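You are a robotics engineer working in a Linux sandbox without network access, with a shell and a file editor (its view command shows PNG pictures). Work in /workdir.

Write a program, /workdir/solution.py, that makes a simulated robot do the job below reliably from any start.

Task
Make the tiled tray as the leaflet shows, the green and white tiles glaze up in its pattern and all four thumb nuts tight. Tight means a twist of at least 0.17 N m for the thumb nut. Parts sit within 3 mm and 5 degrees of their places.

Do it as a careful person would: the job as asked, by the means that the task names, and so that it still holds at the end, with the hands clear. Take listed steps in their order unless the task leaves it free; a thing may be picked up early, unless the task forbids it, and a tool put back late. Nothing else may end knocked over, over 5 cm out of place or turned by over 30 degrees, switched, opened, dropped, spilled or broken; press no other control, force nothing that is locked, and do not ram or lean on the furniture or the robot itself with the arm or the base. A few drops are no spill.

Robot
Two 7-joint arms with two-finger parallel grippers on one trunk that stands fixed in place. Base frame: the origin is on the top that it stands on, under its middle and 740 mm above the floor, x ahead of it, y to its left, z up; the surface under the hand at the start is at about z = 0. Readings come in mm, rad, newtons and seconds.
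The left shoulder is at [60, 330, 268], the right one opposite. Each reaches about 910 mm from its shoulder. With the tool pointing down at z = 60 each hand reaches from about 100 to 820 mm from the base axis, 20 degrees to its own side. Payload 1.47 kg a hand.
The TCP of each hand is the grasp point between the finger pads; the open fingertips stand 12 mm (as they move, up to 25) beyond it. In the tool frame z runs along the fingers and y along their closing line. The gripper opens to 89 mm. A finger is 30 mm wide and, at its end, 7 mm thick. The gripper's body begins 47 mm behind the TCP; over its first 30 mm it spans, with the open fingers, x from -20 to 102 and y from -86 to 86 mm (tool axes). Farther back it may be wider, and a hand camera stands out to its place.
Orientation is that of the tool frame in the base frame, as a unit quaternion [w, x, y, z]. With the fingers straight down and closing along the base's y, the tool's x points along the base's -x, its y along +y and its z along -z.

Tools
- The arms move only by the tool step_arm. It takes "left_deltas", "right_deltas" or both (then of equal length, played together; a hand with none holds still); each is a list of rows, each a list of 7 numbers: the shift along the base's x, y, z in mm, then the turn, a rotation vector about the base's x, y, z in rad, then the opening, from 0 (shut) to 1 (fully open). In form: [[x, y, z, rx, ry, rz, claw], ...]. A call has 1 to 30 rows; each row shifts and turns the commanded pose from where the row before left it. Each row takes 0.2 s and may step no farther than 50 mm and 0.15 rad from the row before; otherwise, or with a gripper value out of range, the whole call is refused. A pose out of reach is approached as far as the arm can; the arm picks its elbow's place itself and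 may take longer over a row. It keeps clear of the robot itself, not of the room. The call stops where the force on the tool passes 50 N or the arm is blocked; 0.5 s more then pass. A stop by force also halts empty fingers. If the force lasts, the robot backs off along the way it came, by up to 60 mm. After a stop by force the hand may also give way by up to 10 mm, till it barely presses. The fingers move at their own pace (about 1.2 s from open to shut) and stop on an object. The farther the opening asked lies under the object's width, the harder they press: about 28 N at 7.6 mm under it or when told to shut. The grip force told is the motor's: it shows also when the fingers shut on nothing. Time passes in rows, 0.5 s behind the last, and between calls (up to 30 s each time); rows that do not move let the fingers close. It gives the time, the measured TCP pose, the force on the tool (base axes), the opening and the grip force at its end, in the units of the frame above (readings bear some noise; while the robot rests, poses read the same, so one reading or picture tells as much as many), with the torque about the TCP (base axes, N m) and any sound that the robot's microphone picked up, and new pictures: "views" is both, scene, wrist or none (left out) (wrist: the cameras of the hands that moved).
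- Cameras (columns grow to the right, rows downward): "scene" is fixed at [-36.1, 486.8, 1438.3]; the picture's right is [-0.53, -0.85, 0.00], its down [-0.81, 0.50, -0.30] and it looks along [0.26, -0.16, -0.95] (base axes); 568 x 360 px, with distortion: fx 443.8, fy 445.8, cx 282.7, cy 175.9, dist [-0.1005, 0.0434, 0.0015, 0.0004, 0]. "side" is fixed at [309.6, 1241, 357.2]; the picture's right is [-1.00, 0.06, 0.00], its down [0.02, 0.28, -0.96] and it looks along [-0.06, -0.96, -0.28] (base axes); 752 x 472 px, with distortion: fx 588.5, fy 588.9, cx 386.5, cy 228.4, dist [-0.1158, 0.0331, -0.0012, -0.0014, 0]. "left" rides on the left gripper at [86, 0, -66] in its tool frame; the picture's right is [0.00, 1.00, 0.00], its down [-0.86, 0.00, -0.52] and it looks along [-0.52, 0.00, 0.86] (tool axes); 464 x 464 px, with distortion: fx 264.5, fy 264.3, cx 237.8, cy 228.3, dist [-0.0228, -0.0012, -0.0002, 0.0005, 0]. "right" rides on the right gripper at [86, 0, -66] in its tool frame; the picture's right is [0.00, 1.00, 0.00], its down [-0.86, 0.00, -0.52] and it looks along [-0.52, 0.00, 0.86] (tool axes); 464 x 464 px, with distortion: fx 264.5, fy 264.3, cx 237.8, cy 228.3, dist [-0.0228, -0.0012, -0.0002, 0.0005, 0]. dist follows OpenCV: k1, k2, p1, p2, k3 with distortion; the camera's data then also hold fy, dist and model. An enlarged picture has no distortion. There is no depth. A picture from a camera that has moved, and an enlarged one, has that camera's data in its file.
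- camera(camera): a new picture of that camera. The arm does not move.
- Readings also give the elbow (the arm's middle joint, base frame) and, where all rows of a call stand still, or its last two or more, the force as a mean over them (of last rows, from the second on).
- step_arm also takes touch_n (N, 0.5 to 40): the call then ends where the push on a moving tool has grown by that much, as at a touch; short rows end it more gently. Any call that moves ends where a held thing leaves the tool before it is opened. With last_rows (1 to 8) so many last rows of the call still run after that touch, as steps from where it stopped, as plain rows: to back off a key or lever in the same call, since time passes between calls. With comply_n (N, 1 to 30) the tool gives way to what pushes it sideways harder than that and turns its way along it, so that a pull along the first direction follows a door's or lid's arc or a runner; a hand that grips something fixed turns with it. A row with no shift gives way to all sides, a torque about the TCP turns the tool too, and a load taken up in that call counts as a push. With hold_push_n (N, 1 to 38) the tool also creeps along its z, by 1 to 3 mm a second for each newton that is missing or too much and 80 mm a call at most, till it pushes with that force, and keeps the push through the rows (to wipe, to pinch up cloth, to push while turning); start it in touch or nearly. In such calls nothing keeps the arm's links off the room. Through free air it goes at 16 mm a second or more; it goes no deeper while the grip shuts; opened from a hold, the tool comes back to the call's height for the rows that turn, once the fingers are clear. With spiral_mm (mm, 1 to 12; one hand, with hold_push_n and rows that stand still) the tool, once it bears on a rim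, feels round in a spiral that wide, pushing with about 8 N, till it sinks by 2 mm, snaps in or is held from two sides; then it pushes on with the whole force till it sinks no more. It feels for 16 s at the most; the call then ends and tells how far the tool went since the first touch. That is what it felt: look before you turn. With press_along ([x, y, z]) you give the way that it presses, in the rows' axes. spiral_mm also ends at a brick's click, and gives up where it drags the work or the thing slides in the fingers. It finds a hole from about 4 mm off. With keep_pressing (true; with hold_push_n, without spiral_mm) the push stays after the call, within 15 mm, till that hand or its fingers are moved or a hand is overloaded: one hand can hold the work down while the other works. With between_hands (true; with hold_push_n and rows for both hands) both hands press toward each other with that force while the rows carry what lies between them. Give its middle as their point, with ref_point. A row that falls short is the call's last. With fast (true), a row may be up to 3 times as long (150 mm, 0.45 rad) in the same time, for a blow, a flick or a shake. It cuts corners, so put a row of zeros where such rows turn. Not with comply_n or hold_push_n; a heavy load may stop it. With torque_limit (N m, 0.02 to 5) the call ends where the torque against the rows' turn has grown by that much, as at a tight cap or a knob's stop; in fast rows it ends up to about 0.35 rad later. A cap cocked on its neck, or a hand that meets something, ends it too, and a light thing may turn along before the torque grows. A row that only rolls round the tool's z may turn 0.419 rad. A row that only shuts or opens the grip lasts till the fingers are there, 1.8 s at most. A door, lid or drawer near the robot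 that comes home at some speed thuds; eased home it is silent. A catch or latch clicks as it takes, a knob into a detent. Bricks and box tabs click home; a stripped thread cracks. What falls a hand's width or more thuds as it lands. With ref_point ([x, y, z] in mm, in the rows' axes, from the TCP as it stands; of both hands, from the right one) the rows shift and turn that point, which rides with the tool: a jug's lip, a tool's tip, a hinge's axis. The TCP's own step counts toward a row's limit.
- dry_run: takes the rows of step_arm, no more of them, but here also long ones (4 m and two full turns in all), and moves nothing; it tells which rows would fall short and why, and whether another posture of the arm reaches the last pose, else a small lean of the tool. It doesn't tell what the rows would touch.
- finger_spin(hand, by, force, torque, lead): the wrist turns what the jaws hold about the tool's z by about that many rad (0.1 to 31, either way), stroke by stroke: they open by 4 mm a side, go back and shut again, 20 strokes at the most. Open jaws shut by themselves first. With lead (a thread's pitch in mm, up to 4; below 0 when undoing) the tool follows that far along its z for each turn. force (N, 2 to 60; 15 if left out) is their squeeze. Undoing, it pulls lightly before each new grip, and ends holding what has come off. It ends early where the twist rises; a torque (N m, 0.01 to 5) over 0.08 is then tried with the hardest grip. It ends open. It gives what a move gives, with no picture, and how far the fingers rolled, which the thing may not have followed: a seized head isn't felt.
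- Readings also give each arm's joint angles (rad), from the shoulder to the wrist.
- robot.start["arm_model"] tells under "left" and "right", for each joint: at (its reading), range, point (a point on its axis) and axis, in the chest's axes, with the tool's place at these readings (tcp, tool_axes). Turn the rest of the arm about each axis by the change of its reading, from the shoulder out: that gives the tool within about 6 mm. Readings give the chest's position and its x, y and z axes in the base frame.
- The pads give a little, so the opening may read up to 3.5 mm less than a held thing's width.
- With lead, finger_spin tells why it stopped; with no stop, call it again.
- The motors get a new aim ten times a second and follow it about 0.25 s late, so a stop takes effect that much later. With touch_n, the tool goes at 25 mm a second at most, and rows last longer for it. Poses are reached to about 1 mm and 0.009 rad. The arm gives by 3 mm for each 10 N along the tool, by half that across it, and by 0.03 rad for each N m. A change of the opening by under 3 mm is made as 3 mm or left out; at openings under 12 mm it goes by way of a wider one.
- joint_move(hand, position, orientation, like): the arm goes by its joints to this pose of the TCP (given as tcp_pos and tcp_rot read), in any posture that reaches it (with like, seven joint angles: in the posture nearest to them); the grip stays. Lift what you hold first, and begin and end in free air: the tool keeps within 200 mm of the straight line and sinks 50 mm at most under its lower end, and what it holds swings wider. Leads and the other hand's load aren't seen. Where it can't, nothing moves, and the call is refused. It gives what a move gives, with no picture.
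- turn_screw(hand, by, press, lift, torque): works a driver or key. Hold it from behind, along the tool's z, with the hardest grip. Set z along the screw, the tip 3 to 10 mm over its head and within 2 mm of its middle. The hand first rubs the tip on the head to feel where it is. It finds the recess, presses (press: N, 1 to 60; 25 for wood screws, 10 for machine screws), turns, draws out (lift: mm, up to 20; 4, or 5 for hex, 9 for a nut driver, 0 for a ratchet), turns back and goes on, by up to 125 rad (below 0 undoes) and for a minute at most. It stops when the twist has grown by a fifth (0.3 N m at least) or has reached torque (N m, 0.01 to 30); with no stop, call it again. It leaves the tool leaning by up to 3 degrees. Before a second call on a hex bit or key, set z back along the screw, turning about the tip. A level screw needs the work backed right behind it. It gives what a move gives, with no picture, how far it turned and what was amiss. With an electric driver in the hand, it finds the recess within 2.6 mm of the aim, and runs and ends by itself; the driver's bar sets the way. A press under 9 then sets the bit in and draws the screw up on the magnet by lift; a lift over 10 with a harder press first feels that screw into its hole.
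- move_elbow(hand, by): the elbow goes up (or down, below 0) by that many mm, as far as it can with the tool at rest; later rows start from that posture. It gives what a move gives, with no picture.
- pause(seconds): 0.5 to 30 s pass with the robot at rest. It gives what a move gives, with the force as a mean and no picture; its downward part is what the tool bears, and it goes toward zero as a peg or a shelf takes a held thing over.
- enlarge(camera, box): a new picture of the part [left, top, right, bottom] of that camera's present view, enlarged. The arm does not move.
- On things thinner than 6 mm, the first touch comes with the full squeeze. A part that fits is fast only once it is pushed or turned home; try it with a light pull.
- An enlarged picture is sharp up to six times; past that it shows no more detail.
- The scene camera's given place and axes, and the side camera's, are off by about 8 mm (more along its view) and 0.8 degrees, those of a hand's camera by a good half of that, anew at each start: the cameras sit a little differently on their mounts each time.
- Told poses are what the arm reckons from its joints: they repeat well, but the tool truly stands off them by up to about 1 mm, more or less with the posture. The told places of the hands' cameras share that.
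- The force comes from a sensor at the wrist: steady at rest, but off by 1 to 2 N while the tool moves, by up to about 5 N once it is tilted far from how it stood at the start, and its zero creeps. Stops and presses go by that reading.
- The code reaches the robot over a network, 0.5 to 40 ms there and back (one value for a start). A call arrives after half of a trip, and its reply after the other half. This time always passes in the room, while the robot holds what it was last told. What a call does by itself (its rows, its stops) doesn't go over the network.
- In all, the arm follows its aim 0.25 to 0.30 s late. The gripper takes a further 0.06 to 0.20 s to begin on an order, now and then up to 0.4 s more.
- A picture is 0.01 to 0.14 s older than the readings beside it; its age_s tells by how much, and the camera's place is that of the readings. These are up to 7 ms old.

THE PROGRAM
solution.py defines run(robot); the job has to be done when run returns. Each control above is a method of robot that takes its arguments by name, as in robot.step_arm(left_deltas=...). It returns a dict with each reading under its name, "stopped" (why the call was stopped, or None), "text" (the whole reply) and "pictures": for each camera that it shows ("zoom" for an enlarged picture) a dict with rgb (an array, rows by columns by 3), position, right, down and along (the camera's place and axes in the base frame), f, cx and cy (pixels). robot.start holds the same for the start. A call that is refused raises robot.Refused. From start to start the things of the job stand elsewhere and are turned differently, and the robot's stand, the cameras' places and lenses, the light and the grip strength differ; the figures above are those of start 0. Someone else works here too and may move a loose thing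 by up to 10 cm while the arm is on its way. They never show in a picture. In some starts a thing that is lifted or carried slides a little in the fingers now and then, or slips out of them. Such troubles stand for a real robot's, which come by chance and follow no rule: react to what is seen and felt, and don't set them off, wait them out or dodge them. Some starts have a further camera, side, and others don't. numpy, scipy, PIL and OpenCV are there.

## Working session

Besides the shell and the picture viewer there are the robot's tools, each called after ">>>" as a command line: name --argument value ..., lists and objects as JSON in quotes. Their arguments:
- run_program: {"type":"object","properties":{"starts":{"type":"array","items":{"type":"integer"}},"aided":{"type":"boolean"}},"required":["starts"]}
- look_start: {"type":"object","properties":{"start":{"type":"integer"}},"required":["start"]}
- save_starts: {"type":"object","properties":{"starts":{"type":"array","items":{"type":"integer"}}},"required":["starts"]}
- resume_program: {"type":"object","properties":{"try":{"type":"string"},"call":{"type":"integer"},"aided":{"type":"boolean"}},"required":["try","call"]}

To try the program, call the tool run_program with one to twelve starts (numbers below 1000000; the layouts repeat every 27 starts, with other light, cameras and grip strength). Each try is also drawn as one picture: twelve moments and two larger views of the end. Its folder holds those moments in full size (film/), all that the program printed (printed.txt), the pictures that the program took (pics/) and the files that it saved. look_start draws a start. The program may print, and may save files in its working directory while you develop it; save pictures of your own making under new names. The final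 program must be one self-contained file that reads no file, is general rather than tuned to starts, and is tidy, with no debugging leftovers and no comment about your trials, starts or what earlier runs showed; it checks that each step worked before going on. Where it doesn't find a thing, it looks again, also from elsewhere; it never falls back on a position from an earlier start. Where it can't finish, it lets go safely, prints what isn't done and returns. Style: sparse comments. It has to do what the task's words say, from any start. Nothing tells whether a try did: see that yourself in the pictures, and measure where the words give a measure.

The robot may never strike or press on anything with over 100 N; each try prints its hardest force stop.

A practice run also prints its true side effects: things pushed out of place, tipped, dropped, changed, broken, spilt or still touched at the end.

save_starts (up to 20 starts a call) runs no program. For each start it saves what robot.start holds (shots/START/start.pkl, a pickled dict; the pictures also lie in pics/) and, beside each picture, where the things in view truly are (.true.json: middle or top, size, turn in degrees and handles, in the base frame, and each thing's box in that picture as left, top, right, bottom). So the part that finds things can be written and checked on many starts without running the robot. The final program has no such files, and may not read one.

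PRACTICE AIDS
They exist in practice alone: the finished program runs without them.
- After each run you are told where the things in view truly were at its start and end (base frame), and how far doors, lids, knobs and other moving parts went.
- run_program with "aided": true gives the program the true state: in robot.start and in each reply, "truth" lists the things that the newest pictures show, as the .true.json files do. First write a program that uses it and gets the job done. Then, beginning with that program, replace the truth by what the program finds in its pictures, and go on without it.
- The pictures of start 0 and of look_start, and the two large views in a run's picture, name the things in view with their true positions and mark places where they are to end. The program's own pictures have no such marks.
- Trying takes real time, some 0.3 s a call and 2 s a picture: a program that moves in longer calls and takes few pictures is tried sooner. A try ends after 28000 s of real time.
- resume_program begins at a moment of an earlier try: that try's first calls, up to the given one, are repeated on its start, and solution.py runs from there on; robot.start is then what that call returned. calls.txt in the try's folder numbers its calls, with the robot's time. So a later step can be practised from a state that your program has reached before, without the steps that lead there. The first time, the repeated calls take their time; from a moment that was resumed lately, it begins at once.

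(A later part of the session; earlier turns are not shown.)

>>> run_program --starts '[82,85,89,93,98,100,104,107]' --aided true

```text
start 82: the program ran to its end; ended at 1741 s after 1028 calls; force stops 0; side effects: none; picture: runs/026_start82/film.png
truly, at the start (base frame, mm): tray board middle [400.0, 311.0, 19.0], turned -78.0 degrees; long rail middle [108.0, -84.0, 10.0], turned -98.0 degrees; short rail middle [182.0, 258.0, 10.0], turned 80.0 degrees; long rail middle [292.0, -39.0, 10.0], turned -72.0 degrees; short rail middle [649.0, -39.0, 10.0], turned -55.0 degrees; white tile middle [411.0, 639.0, 17.0], turned 6.0 degrees; white tile middle [171.0, 697.0, 17.0], turned 18.0 degrees; green tile middle [222.0, 541.0, 17.0], turned 18.0 degrees; green tile middle [197.0, 619.0, 17.0], turned 18.0 degrees; green tile middle [419.0, 558.0, 17.0], turned 6.0 degrees; green tile middle [403.0, 721.0, 17.0], turned 6.0 degrees; thumb nut middle [127.0, 188.0, 8.0], turned -170.0 degrees; thumb nut middle [493.0, 47.0, 8.0], turned 147.0 degrees; thumb nut middle [450.0, 63.0, 8.0], turned -84.0 degrees; thumb nut middle [305.0, 128.0, 8.0], turned -109.0 degrees; tile rest middle [197.0, 619.0, 6.0], turned -72.0 degrees
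truly, at the end (base frame, mm): tray board middle [369.0, 364.0, 19.0], turned -101.0 degrees; long rail middle [454.0, 349.0, 20.0], turned 79.0 degrees; short rail middle [389.0, 474.0, 20.0], turned 169.0 degrees; long rail middle [284.0, 380.0, 20.0], turned 79.0 degrees; short rail middle [349.0, 255.0, 20.0], turned -11.0 degrees; white tile middle [390.0, 335.0, 15.0], turned 170.0 degrees; white tile middle [349.0, 394.0, 15.0], turned 170.0 degrees; green tile middle [382.0, 285.0, 15.0], turned -10.0 degrees; green tile middle [429.0, 406.0, 15.0], turned 80.0 degrees; green tile middle [310.0, 323.0, 15.0], turned -100.0 degrees; green tile middle [358.0, 445.0, 15.0], turned -10.0 degrees; thumb nut middle [474.0, 458.0, 43.0], turned -83.0 degrees; thumb nut middle [264.0, 271.0, 43.0], turned 158.0 degrees; thumb nut middle [433.0, 240.0, 43.0], turned 157.0 degrees; thumb nut middle [305.0, 489.0, 43.0], turned -145.0 degrees; leaflet middle [644.0, 322.0, 133.0], turned -91.0 degrees
sim 1741 real 2121 cpu 181 placed 14 tight 4 72:X | 141:X | 220:X | 262:X | 321:left hand did not get to its aim | 386:X | 450:X | 526:X | 590:X | 656:short rail is no longer where it was | 746:X | 794:X | 841:X | 945:X | 970:fingers missed thumb nut

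start 85: the program ran to its end; ended at 2411 s after 1348 calls; force stops 0; side effects: none; picture: runs/026_start85/film.png
truly, at the start (base frame, mm): tray board middle [285.0, 187.0, 19.0], turned -76.0 degrees; long rail middle [241.0, -120.0, 10.0], turned -92.0 degrees; short rail middle [325.0, -96.0, 10.0], turned -89.0 degrees; long rail middle [287.0, -100.0, 10.0], turned -90.0 degrees; short rail middle [386.0, -123.0, 10.0], turned -87.0 degrees; white tile middle [424.0, 508.0, 17.0], turned 11.0 degrees; white tile middle [256.0, 583.0, 17.0], turned 8.0 degrees; green tile middle [279.0, 421.0, 17.0], turned 8.0 degrees; green tile middle [268.0, 502.0, 17.0], turned 8.0 degrees; green tile middle [439.0, 427.0, 17.0], turned 11.0 degrees; green tile middle [408.0, 588.0, 17.0], turned 11.0 degrees; thumb nut middle [169.0, -30.0, 8.0], turned -165.0 degrees; thumb nut middle [460.0, -166.0, 8.0], turned -15.0 degrees; thumb nut middle [530.0, -71.0, 8.0], turned -8.0 degrees; thumb nut middle [478.0, 48.0, 8.0], turned -54.0 degrees; tile rest middle [424.0, 508.0, 6.0], turned -79.0 degrees
truly, at the end (base frame, mm): tray board middle [341.0, 161.0, 19.0], turned -98.0 degrees; long rail middle [425.0, 150.0, 20.0], turned 83.0 degrees; short rail middle [355.0, 271.0, 20.0], turned -7.0 degrees; long rail middle [255.0, 172.0, 20.0], turned -97.0 degrees; short rail middle [325.0, 51.0, 20.0], turned -7.0 degrees; white tile middle [319.0, 190.0, 15.0], turned 173.0 degrees; white tile middle [362.0, 134.0, 15.0], turned 173.0 degrees; green tile middle [357.0, 83.0, 15.0], turned -7.0 degrees; green tile middle [285.0, 117.0, 15.0], turned -97.0 degrees; green tile middle [325.0, 240.0, 15.0], turned -7.0 degrees; green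 tile middle [398.0, 205.0, 15.0], turned 83.0 degrees; thumb nut middle [411.0, 40.0, 43.0], turned 70.0 degrees; thumb nut middle [241.0, 62.0, 43.0], turned 131.0 degrees; thumb nut middle [270.0, 283.0, 43.0], turned -138.0 degrees; thumb nut middle [441.0, 260.0, 43.0], turned 27.0 degrees; leaflet middle [643.0, 236.0, 133.0], turned -86.0 degrees
sim 2411 real 2747 cpu 240 placed 14 tight 4 62:X | 130:X | 270:X | 312:X | 372:X | 436:X | 525:X | 556:X | 574:neither hand can take green tile | 637:X | 716:X | 881:short rail could not be taken in a way that suits its place | 1058:X | 1129:X | 1181:X | 1263:X

start 89: the program ran to its end; ended at 2257 s after 1310 calls; force stops 1, the hardest at 62 N; side effects: none; picture: runs/026_start89/film.png
truly, at the start (base frame, mm): tray board middle [408.0, 207.0, 19.0], turned -52.0 degrees; long rail middle [8.0, 164.0, 10.0], turned 50.0 degrees; short rail middle [114.0, 136.0, 10.0], turned 61.0 degrees; long rail middle [140.0, 38.0, 10.0], turned -136.0 degrees; short rail middle [261.0, -92.0, 10.0], turned -135.0 degrees; white tile middle [634.0, 340.0, 17.0], turned -25.0 degrees; white tile middle [589.0, 520.0, 17.0], turned -56.0 degrees; green tile middle [453.0, 428.0, 17.0], turned -56.0 degrees; green tile middle [521.0, 474.0, 17.0], turned -56.0 degrees; green tile middle [599.0, 266.0, 17.0], turned -25.0 degrees; green tile middle [669.0, 414.0, 17.0], turned -25.0 degrees; thumb nut middle [394.0, 14.0, 8.0], turned -180.0 degrees; thumb nut middle [214.0, -259.0, 8.0], turned -86.0 degrees; thumb nut middle [399.0, -45.0, 8.0], turned -148.0 degrees; thumb nut middle [324.0, 68.0, 8.0], turned -76.0 degrees; leaflet middle [623.0, -31.0, 133.0], turned -130.0 degrees
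truly, at the end (base frame, mm): tray board middle [406.0, 207.0, 19.0], turned -53.0 degrees; long rail middle [475.0, 258.0, 20.0], turned 127.0 degrees; short rail middle [473.0, 118.0, 20.0], turned 37.0 degrees; long rail middle [338.0, 154.0, 20.0], turned -53.0 degrees; short rail middle [339.0, 295.0, 20.0], turned 37.0 degrees; white tile middle [443.0, 202.0, 15.0], turned -143.0 degrees; white tile middle [372.0, 212.0, 15.0], turned -142.0 degrees; green tile middle [473.0, 162.0, 15.0], turned -142.0 degrees; green tile middle [417.0, 279.0, 15.0], turned -52.0 degrees; green tile middle [339.0, 252.0, 15.0], turned -143.0 degrees; green tile middle [396.0, 136.0, 15.0], turned 127.0 degrees; thumb nut middle [542.0, 170.0, 43.0], turned 168.0 degrees; thumb nut middle [405.0, 67.0, 43.0], turned -31.0 degrees; thumb nut middle [408.0, 347.0, 43.0], turned -155.0 degrees; thumb nut middle [271.0, 244.0, 43.0], turned -125.0 degrees; tile rest middle [634.0, 340.0, 6.0], turned -115.0 degrees
sim 2257 real 2666 cpu 187 placed 14 tight 4 66:X | 168:fingers missed long rail | 242:X | 286:X | 303:neither hand can take white tile | 328:a white tile is not in its place | 365:right hand did not get to its aim | 381:a white tile is not in its place | 408:a white tile is not in its place | 427:fingers found no room beside white tile | 455:

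start 93: the program ran to its end; ended at 2036 s after 1219 calls; force stops 0; side effects: none; picture: runs/026_start93/film.png
truly, at the start (base frame, mm): tray board middle [321.0, 105.0, 19.0], turned 1.0 degrees; long rail middle [261.0, -187.0, 10.0], turned 101.0 degrees; short rail middle [397.0, -398.0, 10.0], turned -45.0 degrees; long rail middle [510.0, -184.0, 10.0], turned 177.0 degrees; short rail middle [470.0, -8.0, 10.0], turned 89.0 degrees; white tile middle [423.0, 359.0, 17.0], turned 34.0 degrees; white tile middle [169.0, 474.0, 17.0], turned 25.0 degrees; green tile middle [240.0, 326.0, 17.0], turned 25.0 degrees; green tile middle [204.0, 400.0, 17.0], turned 25.0 degrees; green tile middle [469.0, 291.0, 17.0], turned 34.0 degrees; green tile middle [376.0, 427.0, 17.0], turned 34.0 degrees; thumb nut middle [401.0, -243.0, 8.0], turned 4.0 degrees; thumb nut middle [420.0, -60.0, 8.0], turned -147.0 degrees; thumb nut middle [181.0, -182.0, 8.0], turned 164.0 degrees; thumb nut middle [526.0, -340.0, 8.0], turned -153.0 degrees; tile rest middle [423.0, 359.0, 6.0], turned -56.0 degrees
truly, at the end (base frame, mm): tray board middle [320.0, 108.0, 19.0], turned 1.0 degrees; long rail middle [318.0, 195.0, 20.0], turned -179.0 degrees; short rail middle [431.0, 111.0, 20.0], turned -89.0 degrees; long rail middle [321.0, 23.0, 20.0], turned 1.0 degrees; short rail middle [208.0, 107.0, 20.0], turned -89.0 degrees; white tile middle [294.0, 83.0, 15.0], turned -89.0 degrees; white tile middle [346.0, 134.0, 15.0], turned -89.0 degrees; green tile middle [245.0, 81.0, 15.0], turned -89.0 degrees; green tile middle [396.0, 135.0, 15.0], turned -89.0 degrees; green tile middle [372.0, 58.0, 15.0], turned 1.0 degrees; green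 tile middle [268.0, 159.0, 15.0], turned -179.0 degrees; thumb nut middle [210.0, 21.0, 43.0], turned -101.0 degrees; thumb nut middle [430.0, 196.0, 43.0], turned 17.0 degrees; thumb nut middle [432.0, 24.0, 43.0], turned 107.0 degrees; thumb nut middle [208.0, 193.0, 43.0], turned 157.0 degrees; tile rest middle [423.0, 360.0, 6.0], turned -55.0 degrees
sim 2036 real 2376 cpu 160 placed 14 tight 4 59:X | 100:part slipped out of fingers | 120:part slipped out of fingers | 170:X | 191:part slipped out of fingers | 236:X | 309:X | 331:part slipped out of fingers | 398:X | 487:part slipped out of fingers | 557:X | 633:X | 695:part slipped out of fingers | 716:fingers missed short rail | 870:X | 9

start 98: the program ran to its end; ended at 117 s after 83 calls; force stops 0; side effects: none; picture: runs/026_start98/film.png
truly, at the start (base frame, mm): tray board middle [315.0, 202.0, 19.0], turned -97.0 degrees; long rail middle [416.0, -262.0, 10.0], turned 8.0 degrees; short rail middle [495.0, 44.0, 10.0], turned 88.0 degrees; long rail middle [236.0, -74.0, 10.0], turned -103.0 degrees; short rail middle [102.0, -18.0, 10.0], turned 89.0 degrees; white tile middle [426.0, 468.0, 17.0], turned -19.0 degrees; white tile middle [214.0, 553.0, 17.0], turned 15.0 degrees; green tile middle [257.0, 394.0, 17.0], turned 15.0 degrees; green tile middle [235.0, 473.0, 17.0], turned 15.0 degrees; green tile middle [400.0, 391.0, 17.0], turned -19.0 degrees; green tile middle [453.0, 546.0, 17.0], turned -19.0 degrees; thumb nut middle [457.0, 252.0, 8.0], turned 149.0 degrees; thumb nut middle [351.0, 7.0, 8.0], turned 19.0 degrees; thumb nut middle [447.0, -168.0, 8.0], turned -153.0 degrees; thumb nut middle [317.0, -41.0, 8.0], turned -115.0 degrees; leaflet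 middle [661.0, 138.0, 133.0], turned -81.0 degrees
truly, at the end (base frame, mm): tray board middle [315.0, 202.0, 19.0], turned -97.0 degrees; long rail middle [416.0, -262.0, 10.0], turned 8.0 degrees; short rail middle [495.0, 44.0, 10.0], turned 88.0 degrees; long rail middle [236.0, -74.0, 10.0], turned -103.0 degrees; short rail middle [102.0, -18.0, 10.0], turned 89.0 degrees; white tile middle [426.0, 468.0, 17.0], turned -19.0 degrees; white tile middle [214.0, 553.0, 17.0], turned 15.0 degrees; green tile middle [257.0, 394.0, 17.0], turned 15.0 degrees; green tile middle [235.0, 473.0, 17.0], turned 15.0 degrees; green tile middle [400.0, 391.0, 17.0], turned -19.0 degrees; green tile middle [453.0, 546.0, 17.0], turned -19.0 degrees; thumb nut middle [457.0, 252.0, 8.0], turned 149.0 degrees; thumb nut middle [351.0, 7.0, 8.0], turned 19.0 degrees; thumb nut middle [447.0, -168.0, 8.0], turned -153.0 degrees; thumb nut middle [317.0, -41.0, 8.0], turned -115.0 degrees; tile rest middle [235.0, 473.0, 6.0], turned -75.0 degrees
The tray is not finished: the left camera could not be calibrated. Still to be fitted: long rail, long rail, white tile, white tile, green tile, green tile, green tile, green tile, short rail, short rail, thumb nut, thumb nut, thumb nut, thumb nut.
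sim 117 real 159 cpu 8 placed 0 tight 0 23:left camera could not be calibrated | 45:left camera could not be calibrated | 63:left camera could not be calibrated | 81:left camera could not be calibrated

start 100: the program ran to its end; ended at 102 s after 72 calls; force stops 0; side effects: none; picture: runs/026_start100/film.png
truly, at the start (base frame, mm): tray board middle [331.0, -12.0, 19.0], turned -89.0 degrees; long rail middle [235.0, -350.0, 10.0], turned -90.0 degrees; short rail middle [477.0, -551.0, 10.0], turned 38.0 degrees; long rail middle [286.0, -426.0, 10.0], turned 90.0 degrees; short rail middle [444.0, -336.0, 10.0], turned -1.0 degrees; white tile middle [419.0, 269.0, 17.0], turned 4.0 degrees; white tile middle [279.0, 351.0, 17.0], turned -31.0 degrees; green tile middle [195.0, 210.0, 17.0], turned -31.0 degrees; green tile middle [237.0, 280.0, 17.0], turned -31.0 degrees; green tile middle [425.0, 187.0, 17.0], turned 4.0 degrees; green tile middle [413.0, 351.0, 17.0], turned 4.0 degrees; thumb nut middle [499.0, -28.0, 8.0], turned -168.0 degrees; thumb nut middle [312.0, -199.0, 8.0], turned 58.0 degrees; thumb nut middle [437.0, -176.0, 8.0], turned 32.0 degrees; thumb nut middle [364.0, -468.0, 8.0], turned -71.0 degrees; tile rest middle [419.0, 269.0, 6.0], turned -86.0 degrees
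truly, at the end (base frame, mm): tray board middle [331.0, -12.0, 19.0], turned -89.0 degrees; long rail middle [235.0, -350.0, 10.0], turned -90.0 degrees; short rail middle [477.0, -551.0, 10.0], turned 38.0 degrees; long rail middle [322.0, -436.0, 9.0], turned 84.0 degrees; short rail middle [444.0, -336.0, 10.0], turned -1.0 degrees; white tile middle [419.0, 269.0, 17.0], turned 4.0 degrees; white tile middle [279.0, 351.0, 17.0], turned -31.0 degrees; green tile middle [195.0, 210.0, 17.0], turned -31.0 degrees; green tile middle [237.0, 280.0, 17.0], turned -31.0 degrees; green tile middle [425.0, 187.0, 17.0], turned 4.0 degrees; green tile middle [413.0, 351.0, 17.0], turned 4.0 degrees; thumb nut middle [499.0, -28.0, 8.0], turned -168.0 degrees; thumb nut middle [312.0, -199.0, 8.0], turned 58.0 degrees; thumb nut middle [437.0, -176.0, 8.0], turned 32.0 degrees; thumb nut middle [364.0, -468.0, 8.0], turned -71.0 degrees; tile rest middle [237.0, 280.0, 6.0], turned -121.0 degrees
The tray is not finished: the right hand did not get to its aim. Still to be fitted: long rail, long rail, white tile, white tile, green tile, green tile, green tile, green tile, short rail, short rail, thumb nut, thumb nut, thumb nut, thumb nut.
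The hands may not be clear: the right hand did not get to its aim.
sim 102 real 136 cpu 10 placed 0 tight 0 55:right hand did not get to its aim | 56:right hand did not get to its aim | 57:right hand did not get to its aim | 58:right hand did not get to its aim | 59:right hand did not get to its aim | 60:right hand did not get to its aim | 61:right hand did not get to its aim | 62:right hand did not get t

start 104: the program ran to its end; ended at 1896 s after 1030 calls; force stops 0; side effects: none; picture: runs/026_start104/film.png
truly, at the start (base frame, mm): tray board middle [284.0, 308.0, 19.0], turned 158.0 degrees; long rail middle [169.0, 11.0, 10.0], turned 84.0 degrees; short rail middle [351.0, -38.0, 10.0], turned -82.0 degrees; long rail middle [268.0, -36.0, 10.0], turned -84.0 degrees; short rail middle [586.0, -52.0, 10.0], turned 58.0 degrees; white tile middle [449.0, 578.0, 17.0], turned 7.0 degrees; white tile middle [133.0, 660.0, 17.0], turned 36.0 degrees; green tile middle [230.0, 528.0, 17.0], turned 36.0 degrees; green tile middle [182.0, 594.0, 17.0], turned 36.0 degrees; green tile middle [458.0, 497.0, 17.0], turned 7.0 degrees; green tile middle [439.0, 660.0, 17.0], turned 7.0 degrees; thumb nut middle [429.0, -23.0, 8.0], turned -153.0 degrees; thumb nut middle [465.0, -193.0, 8.0], turned -88.0 degrees; thumb nut middle [233.0, 131.0, 8.0], turned -66.0 degrees; thumb nut middle [286.0, 143.0, 8.0], turned 57.0 degrees; tile rest middle [449.0, 578.0, 6.0], turned -83.0 degrees
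truly, at the end (base frame, mm): tray board middle [366.0, 131.0, 19.0], turned 115.0 degrees; long rail middle [444.0, 168.0, 20.0], turned -65.0 degrees; short rail middle [413.0, 30.0, 20.0], turned -155.0 degrees; long rail middle [288.0, 94.0, 20.0], turned -65.0 degrees; short rail middle [318.0, 232.0, 20.0], turned 25.0 degrees; white tile middle [399.0, 119.0, 15.0], turned 26.0 degrees; white tile middle [331.0, 143.0, 15.0], turned 26.0 degrees; green tile middle [342.0, 64.0, 15.0], turned -65.0 degrees; green tile middle [390.0, 200.0, 15.0], turned 116.0 degrees; green tile middle [422.0, 74.0, 15.0], turned 25.0 degrees; green tile middle [310.0, 189.0, 15.0], turned -155.0 degrees; thumb nut middle [491.0, 67.0, 43.0], turned 168.0 degrees; thumb nut middle [397.0, 268.0, 44.0], turned 99.0 degrees; thumb nut middle [335.0, -6.0, 43.0], turned -17.0 degrees; thumb nut middle [241.0, 195.0, 44.0], turned 96.0 degrees; leaflet middle [642.0, 364.0, 133.0], turned -87.0 degrees
sim 1896 real 2305 cpu 274 placed 14 tight 4 71:X | 124:X | 198:X | 270:X | 313:X | 378:X | 436:X | 502:X | 521:part slipped out of fingers | 614:X | 698:X | 750:X | 831:X | 863:X | 911:X | 1013:part slipped out of fingers

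start 107: the program ran to its end; ended at 143 s after 97 calls; force stops 0; side effects: none; picture: runs/026_start107/film.png
truly, at the start (base frame, mm): tray board middle [263.0, 135.0, 19.0], turned -176.0 degrees; long rail middle [220.0, -133.0, 10.0], turned -88.0 degrees; short rail middle [107.0, -92.0, 10.0], turned 85.0 degrees; long rail middle [292.0, -205.0, 10.0], turned -92.0 degrees; short rail middle [397.0, -226.0, 10.0], turned 103.0 degrees; white tile middle [460.0, 418.0, 17.0], turned 12.0 degrees; white tile middle [270.0, 468.0, 17.0], turned 6.0 degrees; green tile middle [288.0, 305.0, 17.0], turned 6.0 degrees; green tile middle [279.0, 387.0, 17.0], turned 6.0 degrees; green tile middle [478.0, 338.0, 17.0], turned 12.0 degrees; green tile middle [443.0, 498.0, 17.0], turned 12.0 degrees; thumb nut middle [584.0, -258.0, 8.0], turned -85.0 degrees; thumb nut middle [510.0, -265.0, 8.0], turned 95.0 degrees; thumb nut middle [342.0, -23.0, 8.0], turned -150.0 degrees; thumb nut middle [479.0, -150.0, 8.0], turned -157.0 degrees; tile rest middle [279.0, 387.0, 6.0], turned -84.0 degrees
truly, at the end (base frame, mm): tray board middle [263.0, 135.0, 19.0], turned -176.0 degrees; long rail middle [220.0, -133.0, 10.0], turned -88.0 degrees; short rail middle [107.0, -92.0, 10.0], turned 85.0 degrees; long rail middle [292.0, -205.0, 10.0], turned -92.0 degrees; short rail middle [397.0, -226.0, 10.0], turned 103.0 degrees; white tile middle [460.0, 418.0, 17.0], turned 12.0 degrees; white tile middle [270.0, 468.0, 17.0], turned 6.0 degrees; green tile middle [288.0, 305.0, 17.0], turned 6.0 degrees; green tile middle [279.0, 387.0, 17.0], turned 6.0 degrees; green tile middle [478.0, 338.0, 17.0], turned 12.0 degrees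; green tile middle [443.0, 498.0, 17.0], turned 12.0 degrees; thumb nut middle [584.0, -258.0, 8.0], turned -85.0 degrees; thumb nut middle [510.0, -265.0, 8.0], turned 95.0 degrees; thumb nut middle [342.0, -23.0, 8.0], turned -150.0 degrees; thumb nut middle [479.0, -150.0, 8.0], turned -157.0 degrees; tile rest middle [279.0, 387.0, 6.0], turned -84.0 degrees
The tray is not finished: the left camera could not be calibrated. Still to be fitted: long rail, long rail, white tile, white tile, green tile, green tile, green tile, green tile, short rail, short rail, thumb nut, thumb nut, thumb nut, thumb nut.
sim 143 real 190 cpu 11 placed 0 tight 0 39:left camera could not be calibrated | 57:left camera could not be calibrated | 75:left camera could not be calibrated | 95:left camera could not be calibrated
```

```bash
cd /workdir; ls; ls dev; ls -d */ ; ls runs 2>/dev/null | tail -30; wc -l src/*; cat dev/lg; cat dev/build.sh
```

```text
__pycache__
dev
keep
pics
runs
shots
solution.py
src
start0
E13.npy
__pycache__
a.png
build.sh
cal.py
cat.py
col.py
dr.py
drops.py
e1.py
e2.py
e3.py
e4.py
e5.py
e6.py
e7.py
ed.py
fake.py
fit0.py
full.py
inject.py
kin0.py
lg
lib0.py
lib1.py
m0.png
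m1.png
m2.png
mkres.py
mont.py
quick.py
replay.py
show.py
sol.py
t1.py
t10.py
t11.py
t12.py
t13.py
t14.py
t15.py
t16.py
t17.py
t18.py
t19.py
t2.py
t20.py
t21.py
t22.py
t23.py
t24.py
t25.py
t26.py
t3.py
t4.py
t5.py
t6.py
t7.py
t8.py
t9.py
truth.py
tv.py
wrap.py
__pycache__/
dev/
keep/
pics/
runs/
shots/
src/
start0/
024_start41
024_start54
024_start56
024_start57
024_start59
024_start61
024_start63
024_start64
024_start70
024_start72
024_start77
024_start79
025_start32
025_start57
025_start59
025_start77
026_start100
026_start104
026_start107
026_start82
026_start85
026_start89
026_start93
026_start98
f_start0
f_start13
f_start3
f_start4
f_start5
f_start9
  555 src/a_vision.py
  197 src/b_arm.py
  215 src/c_bench.py
  257 src/d_rig.py
  584 src/e_job.py
 1808 total
#!/bin/bash
# lg RUN from to [extra grep -v]
awk -v a=$2 -v b=$3 '$1>=a && $1<=b' /workdir/runs/${1/_/_start}/out.txt | grep -v "confirm.*True\|inspect\|BUILD${4:+\|$4}" | sed 's/  */ /g; s/ view//g; s/^ *\([0-9]*\) [0-9]* /\1 /; s/out of reach, approached as far as the arm can//; s/; the commanded pose.*//' | cut -c1-${W:-170}
#!/bin/bash
cd /workdir; cat src/[a-z]_*.py > dev/sol.py; python3 -m py_compile dev/sol.py || exit 1
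if [ "$1" = final ]; then cp dev/sol.py solution.py; else cat dev/sol.py dev/wrap.py "$@" > solution.py; fi; python3 -m py_compile solution.py
```

```bash
cd /workdir; cat src/d_rig.py
```

```text
# ---------------------------------------------------------------- moving about and looking

HIGH, SURVEY, CLOSE, LOW = 330, 300, 170, 105
MAST_RADIUS, BASE_RADIUS, FOREARM_BOW = 42, 65, 110
HOPELESS = 7
SIDES = (-1.8, 0, 1.8)


def ramp(value, fine, risky):
    """0 on the safe side of fine, 1 at risky, and steeply more beyond."""
    return max((value - fine) / (risky - fine), 0) ** 2


class Rig:
    """Both arms with their cameras: picks safe poses and ways, and keeps the bench up to date."""

    def __init__(self, robot):
        self.robot, self.bench = robot, Bench()
        self.arms = [Arm(robot, 'left'), Arm(robot, 'right')]
        self.aim, self.failed_aims, self.failed_picks = None, [], []

    def other(self, arm):
        return self.arms[arm is self.arms[0]]

    def risk(self, arm, T, body, obstacles=()):
        """How risky it is to have the body's points at that tool pose; trouble begins at about 1."""
        points, skeleton = apply(T, body), arm.skeleton(T)
        wrist, flange = skeleton[[9, 14]]
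        span, radius = norm(wrist - arm.shoulder), norm((flange - arm.shoulder)[:2])
        bearing, roll = arm.polar(T)[[1, 3]]
        flank = apply(pose(yaw=bearing), [0, arm.outward * FOREARM_BOW, 0])
        posts = np.array([[0, 0], self.other(arm).shoulder[:2], arm.shoulder[:2]])
        to_posts = cdist(points[:, :2], posts) - [MAST_RADIUS, BASE_RADIUS, BASE_RADIUS]
        to_posts[:, 1] -= np.interp(points[:, 2], [130, 220], [0, 60])
        hazard = self.bench.hazard(points).max()
        to_mast, to_other = cdist(skeleton[:15, :2], posts[:2]).min(0)
        risk = (ramp(span, 620, 636) + 0.1 * ramp(span, 450, 620) + ramp(radius, 240, 205) + ramp(radius, 206, 196)
                + ramp(abs(roll), 2.4, 2.95) + 0.01 * roll ** 2 + ramp(-arm.outward * bearing, 1.6, 2.0)
                + ramp(to_posts.min(), 32, 10) + ramp(to_mast, 135, 90) + ramp(to_other, 210, 160)
                + 1.5 * np.log1p(ramp(hazard, -28, 3) + 3 * ramp(hazard, -10, 5))
                + 0.5 * ramp(self.bench.hazard(skeleton[4:8] + flank).max(), -110, 130) + ramp(wrist[2], 135, 85))
        if obstacles:
            hand = points[:len(hand_points(0))] + [0, 0, 3]
            risk += ramp(clearance(hand, obstacles), 5, 1.5) + ramp(hand[:, 2].min(), 3, -1)
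        for failed_arm, aim in self.failed_aims:
            if failed_arm is arm:
                risk += 0.5 * np.exp(-norm(difference(aim, T) / [40, 40, 200, 0.5, 0.5, 0.5]) ** 2)
        return risk

    def effort(self, arm, T):
        return 0.0003 * norm(T[:3, 3] - arm.T[:3, 3]) + 0.03 * abs(arm.polar(T)[3] - arm.present_polar()[3])

    def lifted(self, arm, T):
        """The pose, raised so that the fingers and their load, which may droop, pass over all parts."""
        skyline, points = max([STUD_TOP] + [p.top for p in self.bench.parts]), arm.outfit()
        lowest = (apply(T, points)[:, 2] - 0.05 * norm(points, axis=1)).min()
        return raised(T, max(skyline + 19 - lowest, 0))

    def route(self, arm, target):
        """Poses on a way round the shoulder to the target, by a detour if that is safer."""
        start, end, body = arm.present_polar(), arm.polar(target), arm.outfit()

        def through(*corners, step=60, turn=0.3):
            poses = []
            for a, b in zip(corners, corners[1:]):
                d = b - a
                length, angle = norm([d[0], max(a[0], b[0]) * d[1], d[2]]), abs(d[1] + d[3]) + norm(d[4:])
                poses += [arm.from_polar(*p) for p in np.linspace(a, b, int(max(length / step, angle / turn)) + 2)[1:]]
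            return poses

        def rating(*corners):
            risks = [self.risk(arm, T, body) for T in through(*corners)]
            return max(max(risks) - unavoidable, 0) + 0.03 * sum(risks) + 0.004 * len(risks), corners

        unavoidable = max(self.risk(arm, T, body) for T in (arm.T, target))
        ways = [rating(start, end)]
        if ways[0][0] > 0.3 + 0.1 * unavoidable:
            middle = (start + end) / 2
            for radius, bearings, z, roll in itertools.product(
                    (250, 320, 390, 460, 530, 610), ([start[1]], [middle[1]], [end[1]], [start[1], end[1]]),
                    (middle[2], max(start[2], end[2], 200)), (start[3], middle[3], end[3])):
                ways.append(rating(start, *[np.r_[radius, bearing, z, roll, middle[4:]] for bearing in bearings], end))
            for z in (200, HIGH):
                ways.append(rating(start, *[np.r_[p[:2], max(z, p[2]), p[3:]] for p in (start, end)], end))
        return through(*cheapest(ways)[1], step=32 if arm.load else 46, turn=0.14)

    def rise(self, arm):
        target = self.lifted(arm, arm.T)
        if target[2, 3] > arm.T[2, 3] + 2:
            arm.line(target, 16)

    def make_way(self, arm, poses):
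        """Takes the other arm away if it is near those poses of this one."""
        other = self.other(arm)
        busy = np.vstack([np.r_[arm.skeleton(T), apply(T, arm.outfit()[::9] * 0.6)] for T in poses[::-3]])

        def crowding(T):
            return (ramp(cdist(other.skeleton(T)[3:], busy).min(), 270, 190)
                    + 0.5 * ramp(cdist([other.bulge(T)], busy).min(), 190, 130))

        if crowding(other.T) > 0.15:
            outward, roll = other.outward, np.clip(other.present_polar()[3], -1.3, 1.3)
            z, *lean = other.polar(other.T)[[2, 4, 5]] if other.load else [HIGH]
            parks = [other.from_polar(radius, outward * bearing, z, roll, *lean)
                     for radius in (250, 340) for bearing in np.arange(-0.6, 1.9, 0.3)]
            _, park = cheapest((2 * crowding(T) + self.risk(other, T, other.outfit()) - 0.03 * outward * other.polar(T)[1], T)
                               for T in parks)
            if crowding(park) < crowding(other.T) - 0.1:
                self.travel(other, park, first=False)

    def tidy_posture(self, arm, allowed):
        high = raised(arm.T, max(CLOSE - arm.T[2, 3], 0))
        if arm.winding() > allowed and not arm.load and self.risk(arm, high, arm.outfit()) < 0.6:
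            arm.line(high)
            arm.unwind()

    def travel(self, arm, target, gap=None, first=True):
        """Goes to the target, or over it if it is low; the arm that comes first has the right of way."""
        self.rise(arm)
        self.tidy_posture(arm, 1.2)
        start, poses = arm.T, self.route(arm, self.lifted(arm, target))
        if first:
            self.make_way(arm, poses)
        self.aim = arm, target
        try:
            arm.follow(poses, [arm.gap if gap is None else gap] * len(poses))
        except Blocked:
            reached = np.argmin([apart(T, arm.T) for T in poses])
            arm.line(poses[reached - 4] if reached >= 4 else start)
            raise
        if target[2, 3] >= CLOSE:
            self.tidy_posture(arm, 0.5)

    def viewpoint(self, point, height, arms, roll):
        """Cost, arm and pose for a picture of that point: from that height if it is safe, with about that roll."""
        options = [(2 * HOPELESS, arms[0], arms[0].T)]
        for (dislike, z), arm, slant, yaw in itertools.product(((0, height), (2.5, SURVEY)), arms,
                                                               (0.45, 0.65, 0.85), np.arange(16) * PI / 8):
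            if dislike < cheapest(options)[0]:
                T = tool_pose(*point[:2], z, yaw + yaw_of(arm.T)) @ pose(x=slant * (z + 66) - 86)
                unwanted = self.effort(arm, T) if roll is None else 0.3 * (arm.polar(T)[3] - roll) ** 2
                risk = self.risk(arm, T, outfit(FULL_GAP))
                options.append((risk + 0.6 * risk ** 2 + dislike + unwanted + ramp(slant, 0.45, 0.8), arm, T))
        return cheapest(options)

    def strain(self, arm, point, height):
        """How hard it is for the arm to look at the point from three sides."""
        return 0.3 * (arm is not self.aim[0]) + sum(self.viewpoint(point, height, [arm], roll)[0] for roll in SIDES)

    def look_at(self, point, height, arms=None, roll=None):
        _, arm, T = self.viewpoint(point, height, arms or [arm for arm in self.arms if not arm.load], roll)
        self.travel(arm, T, None if arm.load else FULL_GAP)
        return arm.look()

    def study(self, view, wanted=None):
        sure = self.bench.refresh(view, wanted)
        self.bench.chart(view)
        return sure

    def glance(self):
        self.bench.chart(View(self.robot.camera(camera='scene')['pictures']['scene']), 20)

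    def find_board(self):
        bench = self.bench
        bench.board = bench.board or Part('board', pose())
        for roll in (None, 0, 1.5, -1.5, None, 0):
            point, _ = bench.lead(['board'])
            view = self.look_at(point, SURVEY, roll=roll)
            if bench.find_tray(view, point):
                return
            bench.chart(view)
            self.glance()
        raise Mishap('the board was not found')

    def relocate_tray(self):
        for roll in (None, 1.5, -1.5):
            near = self.bench.board.centre
            if self.bench.find_tray(self.look_at(near, SURVEY, roll=roll), near):
                return
        self.glance()
        self.find_board()

    def calibrate(self, arm):
        board, views = Part('board', self.bench.board.T), []
        side = np.copysign(1, arm.present_polar()[3])
        for height, roll in ((SURVEY, 1.9), (SURVEY, 0), (SURVEY, -1.9), (LOW, -1.4), (LOW, 1.4)):
            views.append(self.look_at(board.centre, height, [arm], side * roll))
            self.bench.chart(views[-1])
        error, support = fit_mount(views, board, 0.05 if self.other(arm).calibrated else 30)
        if support < 0.55:
            raise Mishap(f'the {arm.name} camera could not be calibrated')
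        arm.error, arm.calibrated = error, True
        self.bench.move_tray(board.T)
        for view in views:
            self.study(view)

    def examine(self, guess):
        """Looks from three sides at what may be a fallen part, and enters it as it truly lies; False if it is none."""
        bench, height = self.bench, guess.centre[2] + 95 + guess.size[0] / 4
        arm = min(self.arms, key=lambda arm: self.strain(arm, guess.centre, height))
        views = [self.look_at(guess.centre, height, [arm], roll) for roll in SIDES]
        bench.loose = [p for p in bench.loose if p is not guess]
        _, guess = bench.rummage(views, guess.kind, guess.centre, int(guess.size[0] / 2 + 50))
        agreement, part = recognise(views, guess, bench.parts)
        if agreement < 0.68 or clearance(part.centre[None], bench.tray + bench.lying(part.kind)) < part.size[2] / 2 - 4:
            return False
        bench.level(part)
        stand_in(part)
        if part.toppled is None:
            bench.settle(part)
        bench.loose.append(part)
        part.trust, part.clutter = EXAMINED, bench.clutter_round(views, part)
        return True

    def missing(self, kinds):
        return [kind for kind in kinds if len(self.bench.known(kind)) < KIT[kind]]

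    def search(self, kinds, looks):
        """Looks around till all parts of those kinds are known."""
        bench, decoys = self.bench, []
        for look in range(looks):
            if not self.missing(kinds):
                return
            at_loss = bench.last_loss is not None and look % 3 == 0
            point, searched = (bench.last_loss, look // 3) if at_loss else bench.lead(self.missing(kinds))
            view = self.look_at(point, (SURVEY, CLOSE)[searched % 2], roll=(None, 1.7, -1.7, 0, None)[searched % 5])
            self.study(view)
            for kind in self.missing(kinds) if searched or bench.last_loss is not None else ():
                score, guess = bench.rummage([view], kind, point, 210, decoys)
                if score > 0.35 and not self.examine(guess):
                    decoys.append(guess)

    def take_stock(self, kinds=KIT, looks=7):
        """Finds the missing parts of those kinds, and makes sure how each new one lies."""
        for _ in range(2):
            self.search(kinds, looks)
            if all([self.examine(part) for part in list(self.bench.loose) if part.trust == GLIMPSED]):
                return

    def survey(self):
        if not all(arm.calibrated for arm in self.arms):
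            self.glance()
            for arm in self.arms:
                arm.line(raised(arm.T, HIGH - arm.T[2, 3]))
                self.bench.chart(arm.look())
            self.find_board()
        for arm in sorted(self.arms, key=lambda arm: self.strain(arm, self.bench.board.centre, SURVEY)):
            if not arm.calibrated:
                self.glance()
                self.calibrate(arm)
        self.glance()
        self.search(KIT, 10)
        for part in self.bench.loose:
            part.trust = max(part.trust, SURVEYED)
        self.bench.rests = [Part(p.kind, p.T) for p in self.bench.loose if p.is_tile]
```

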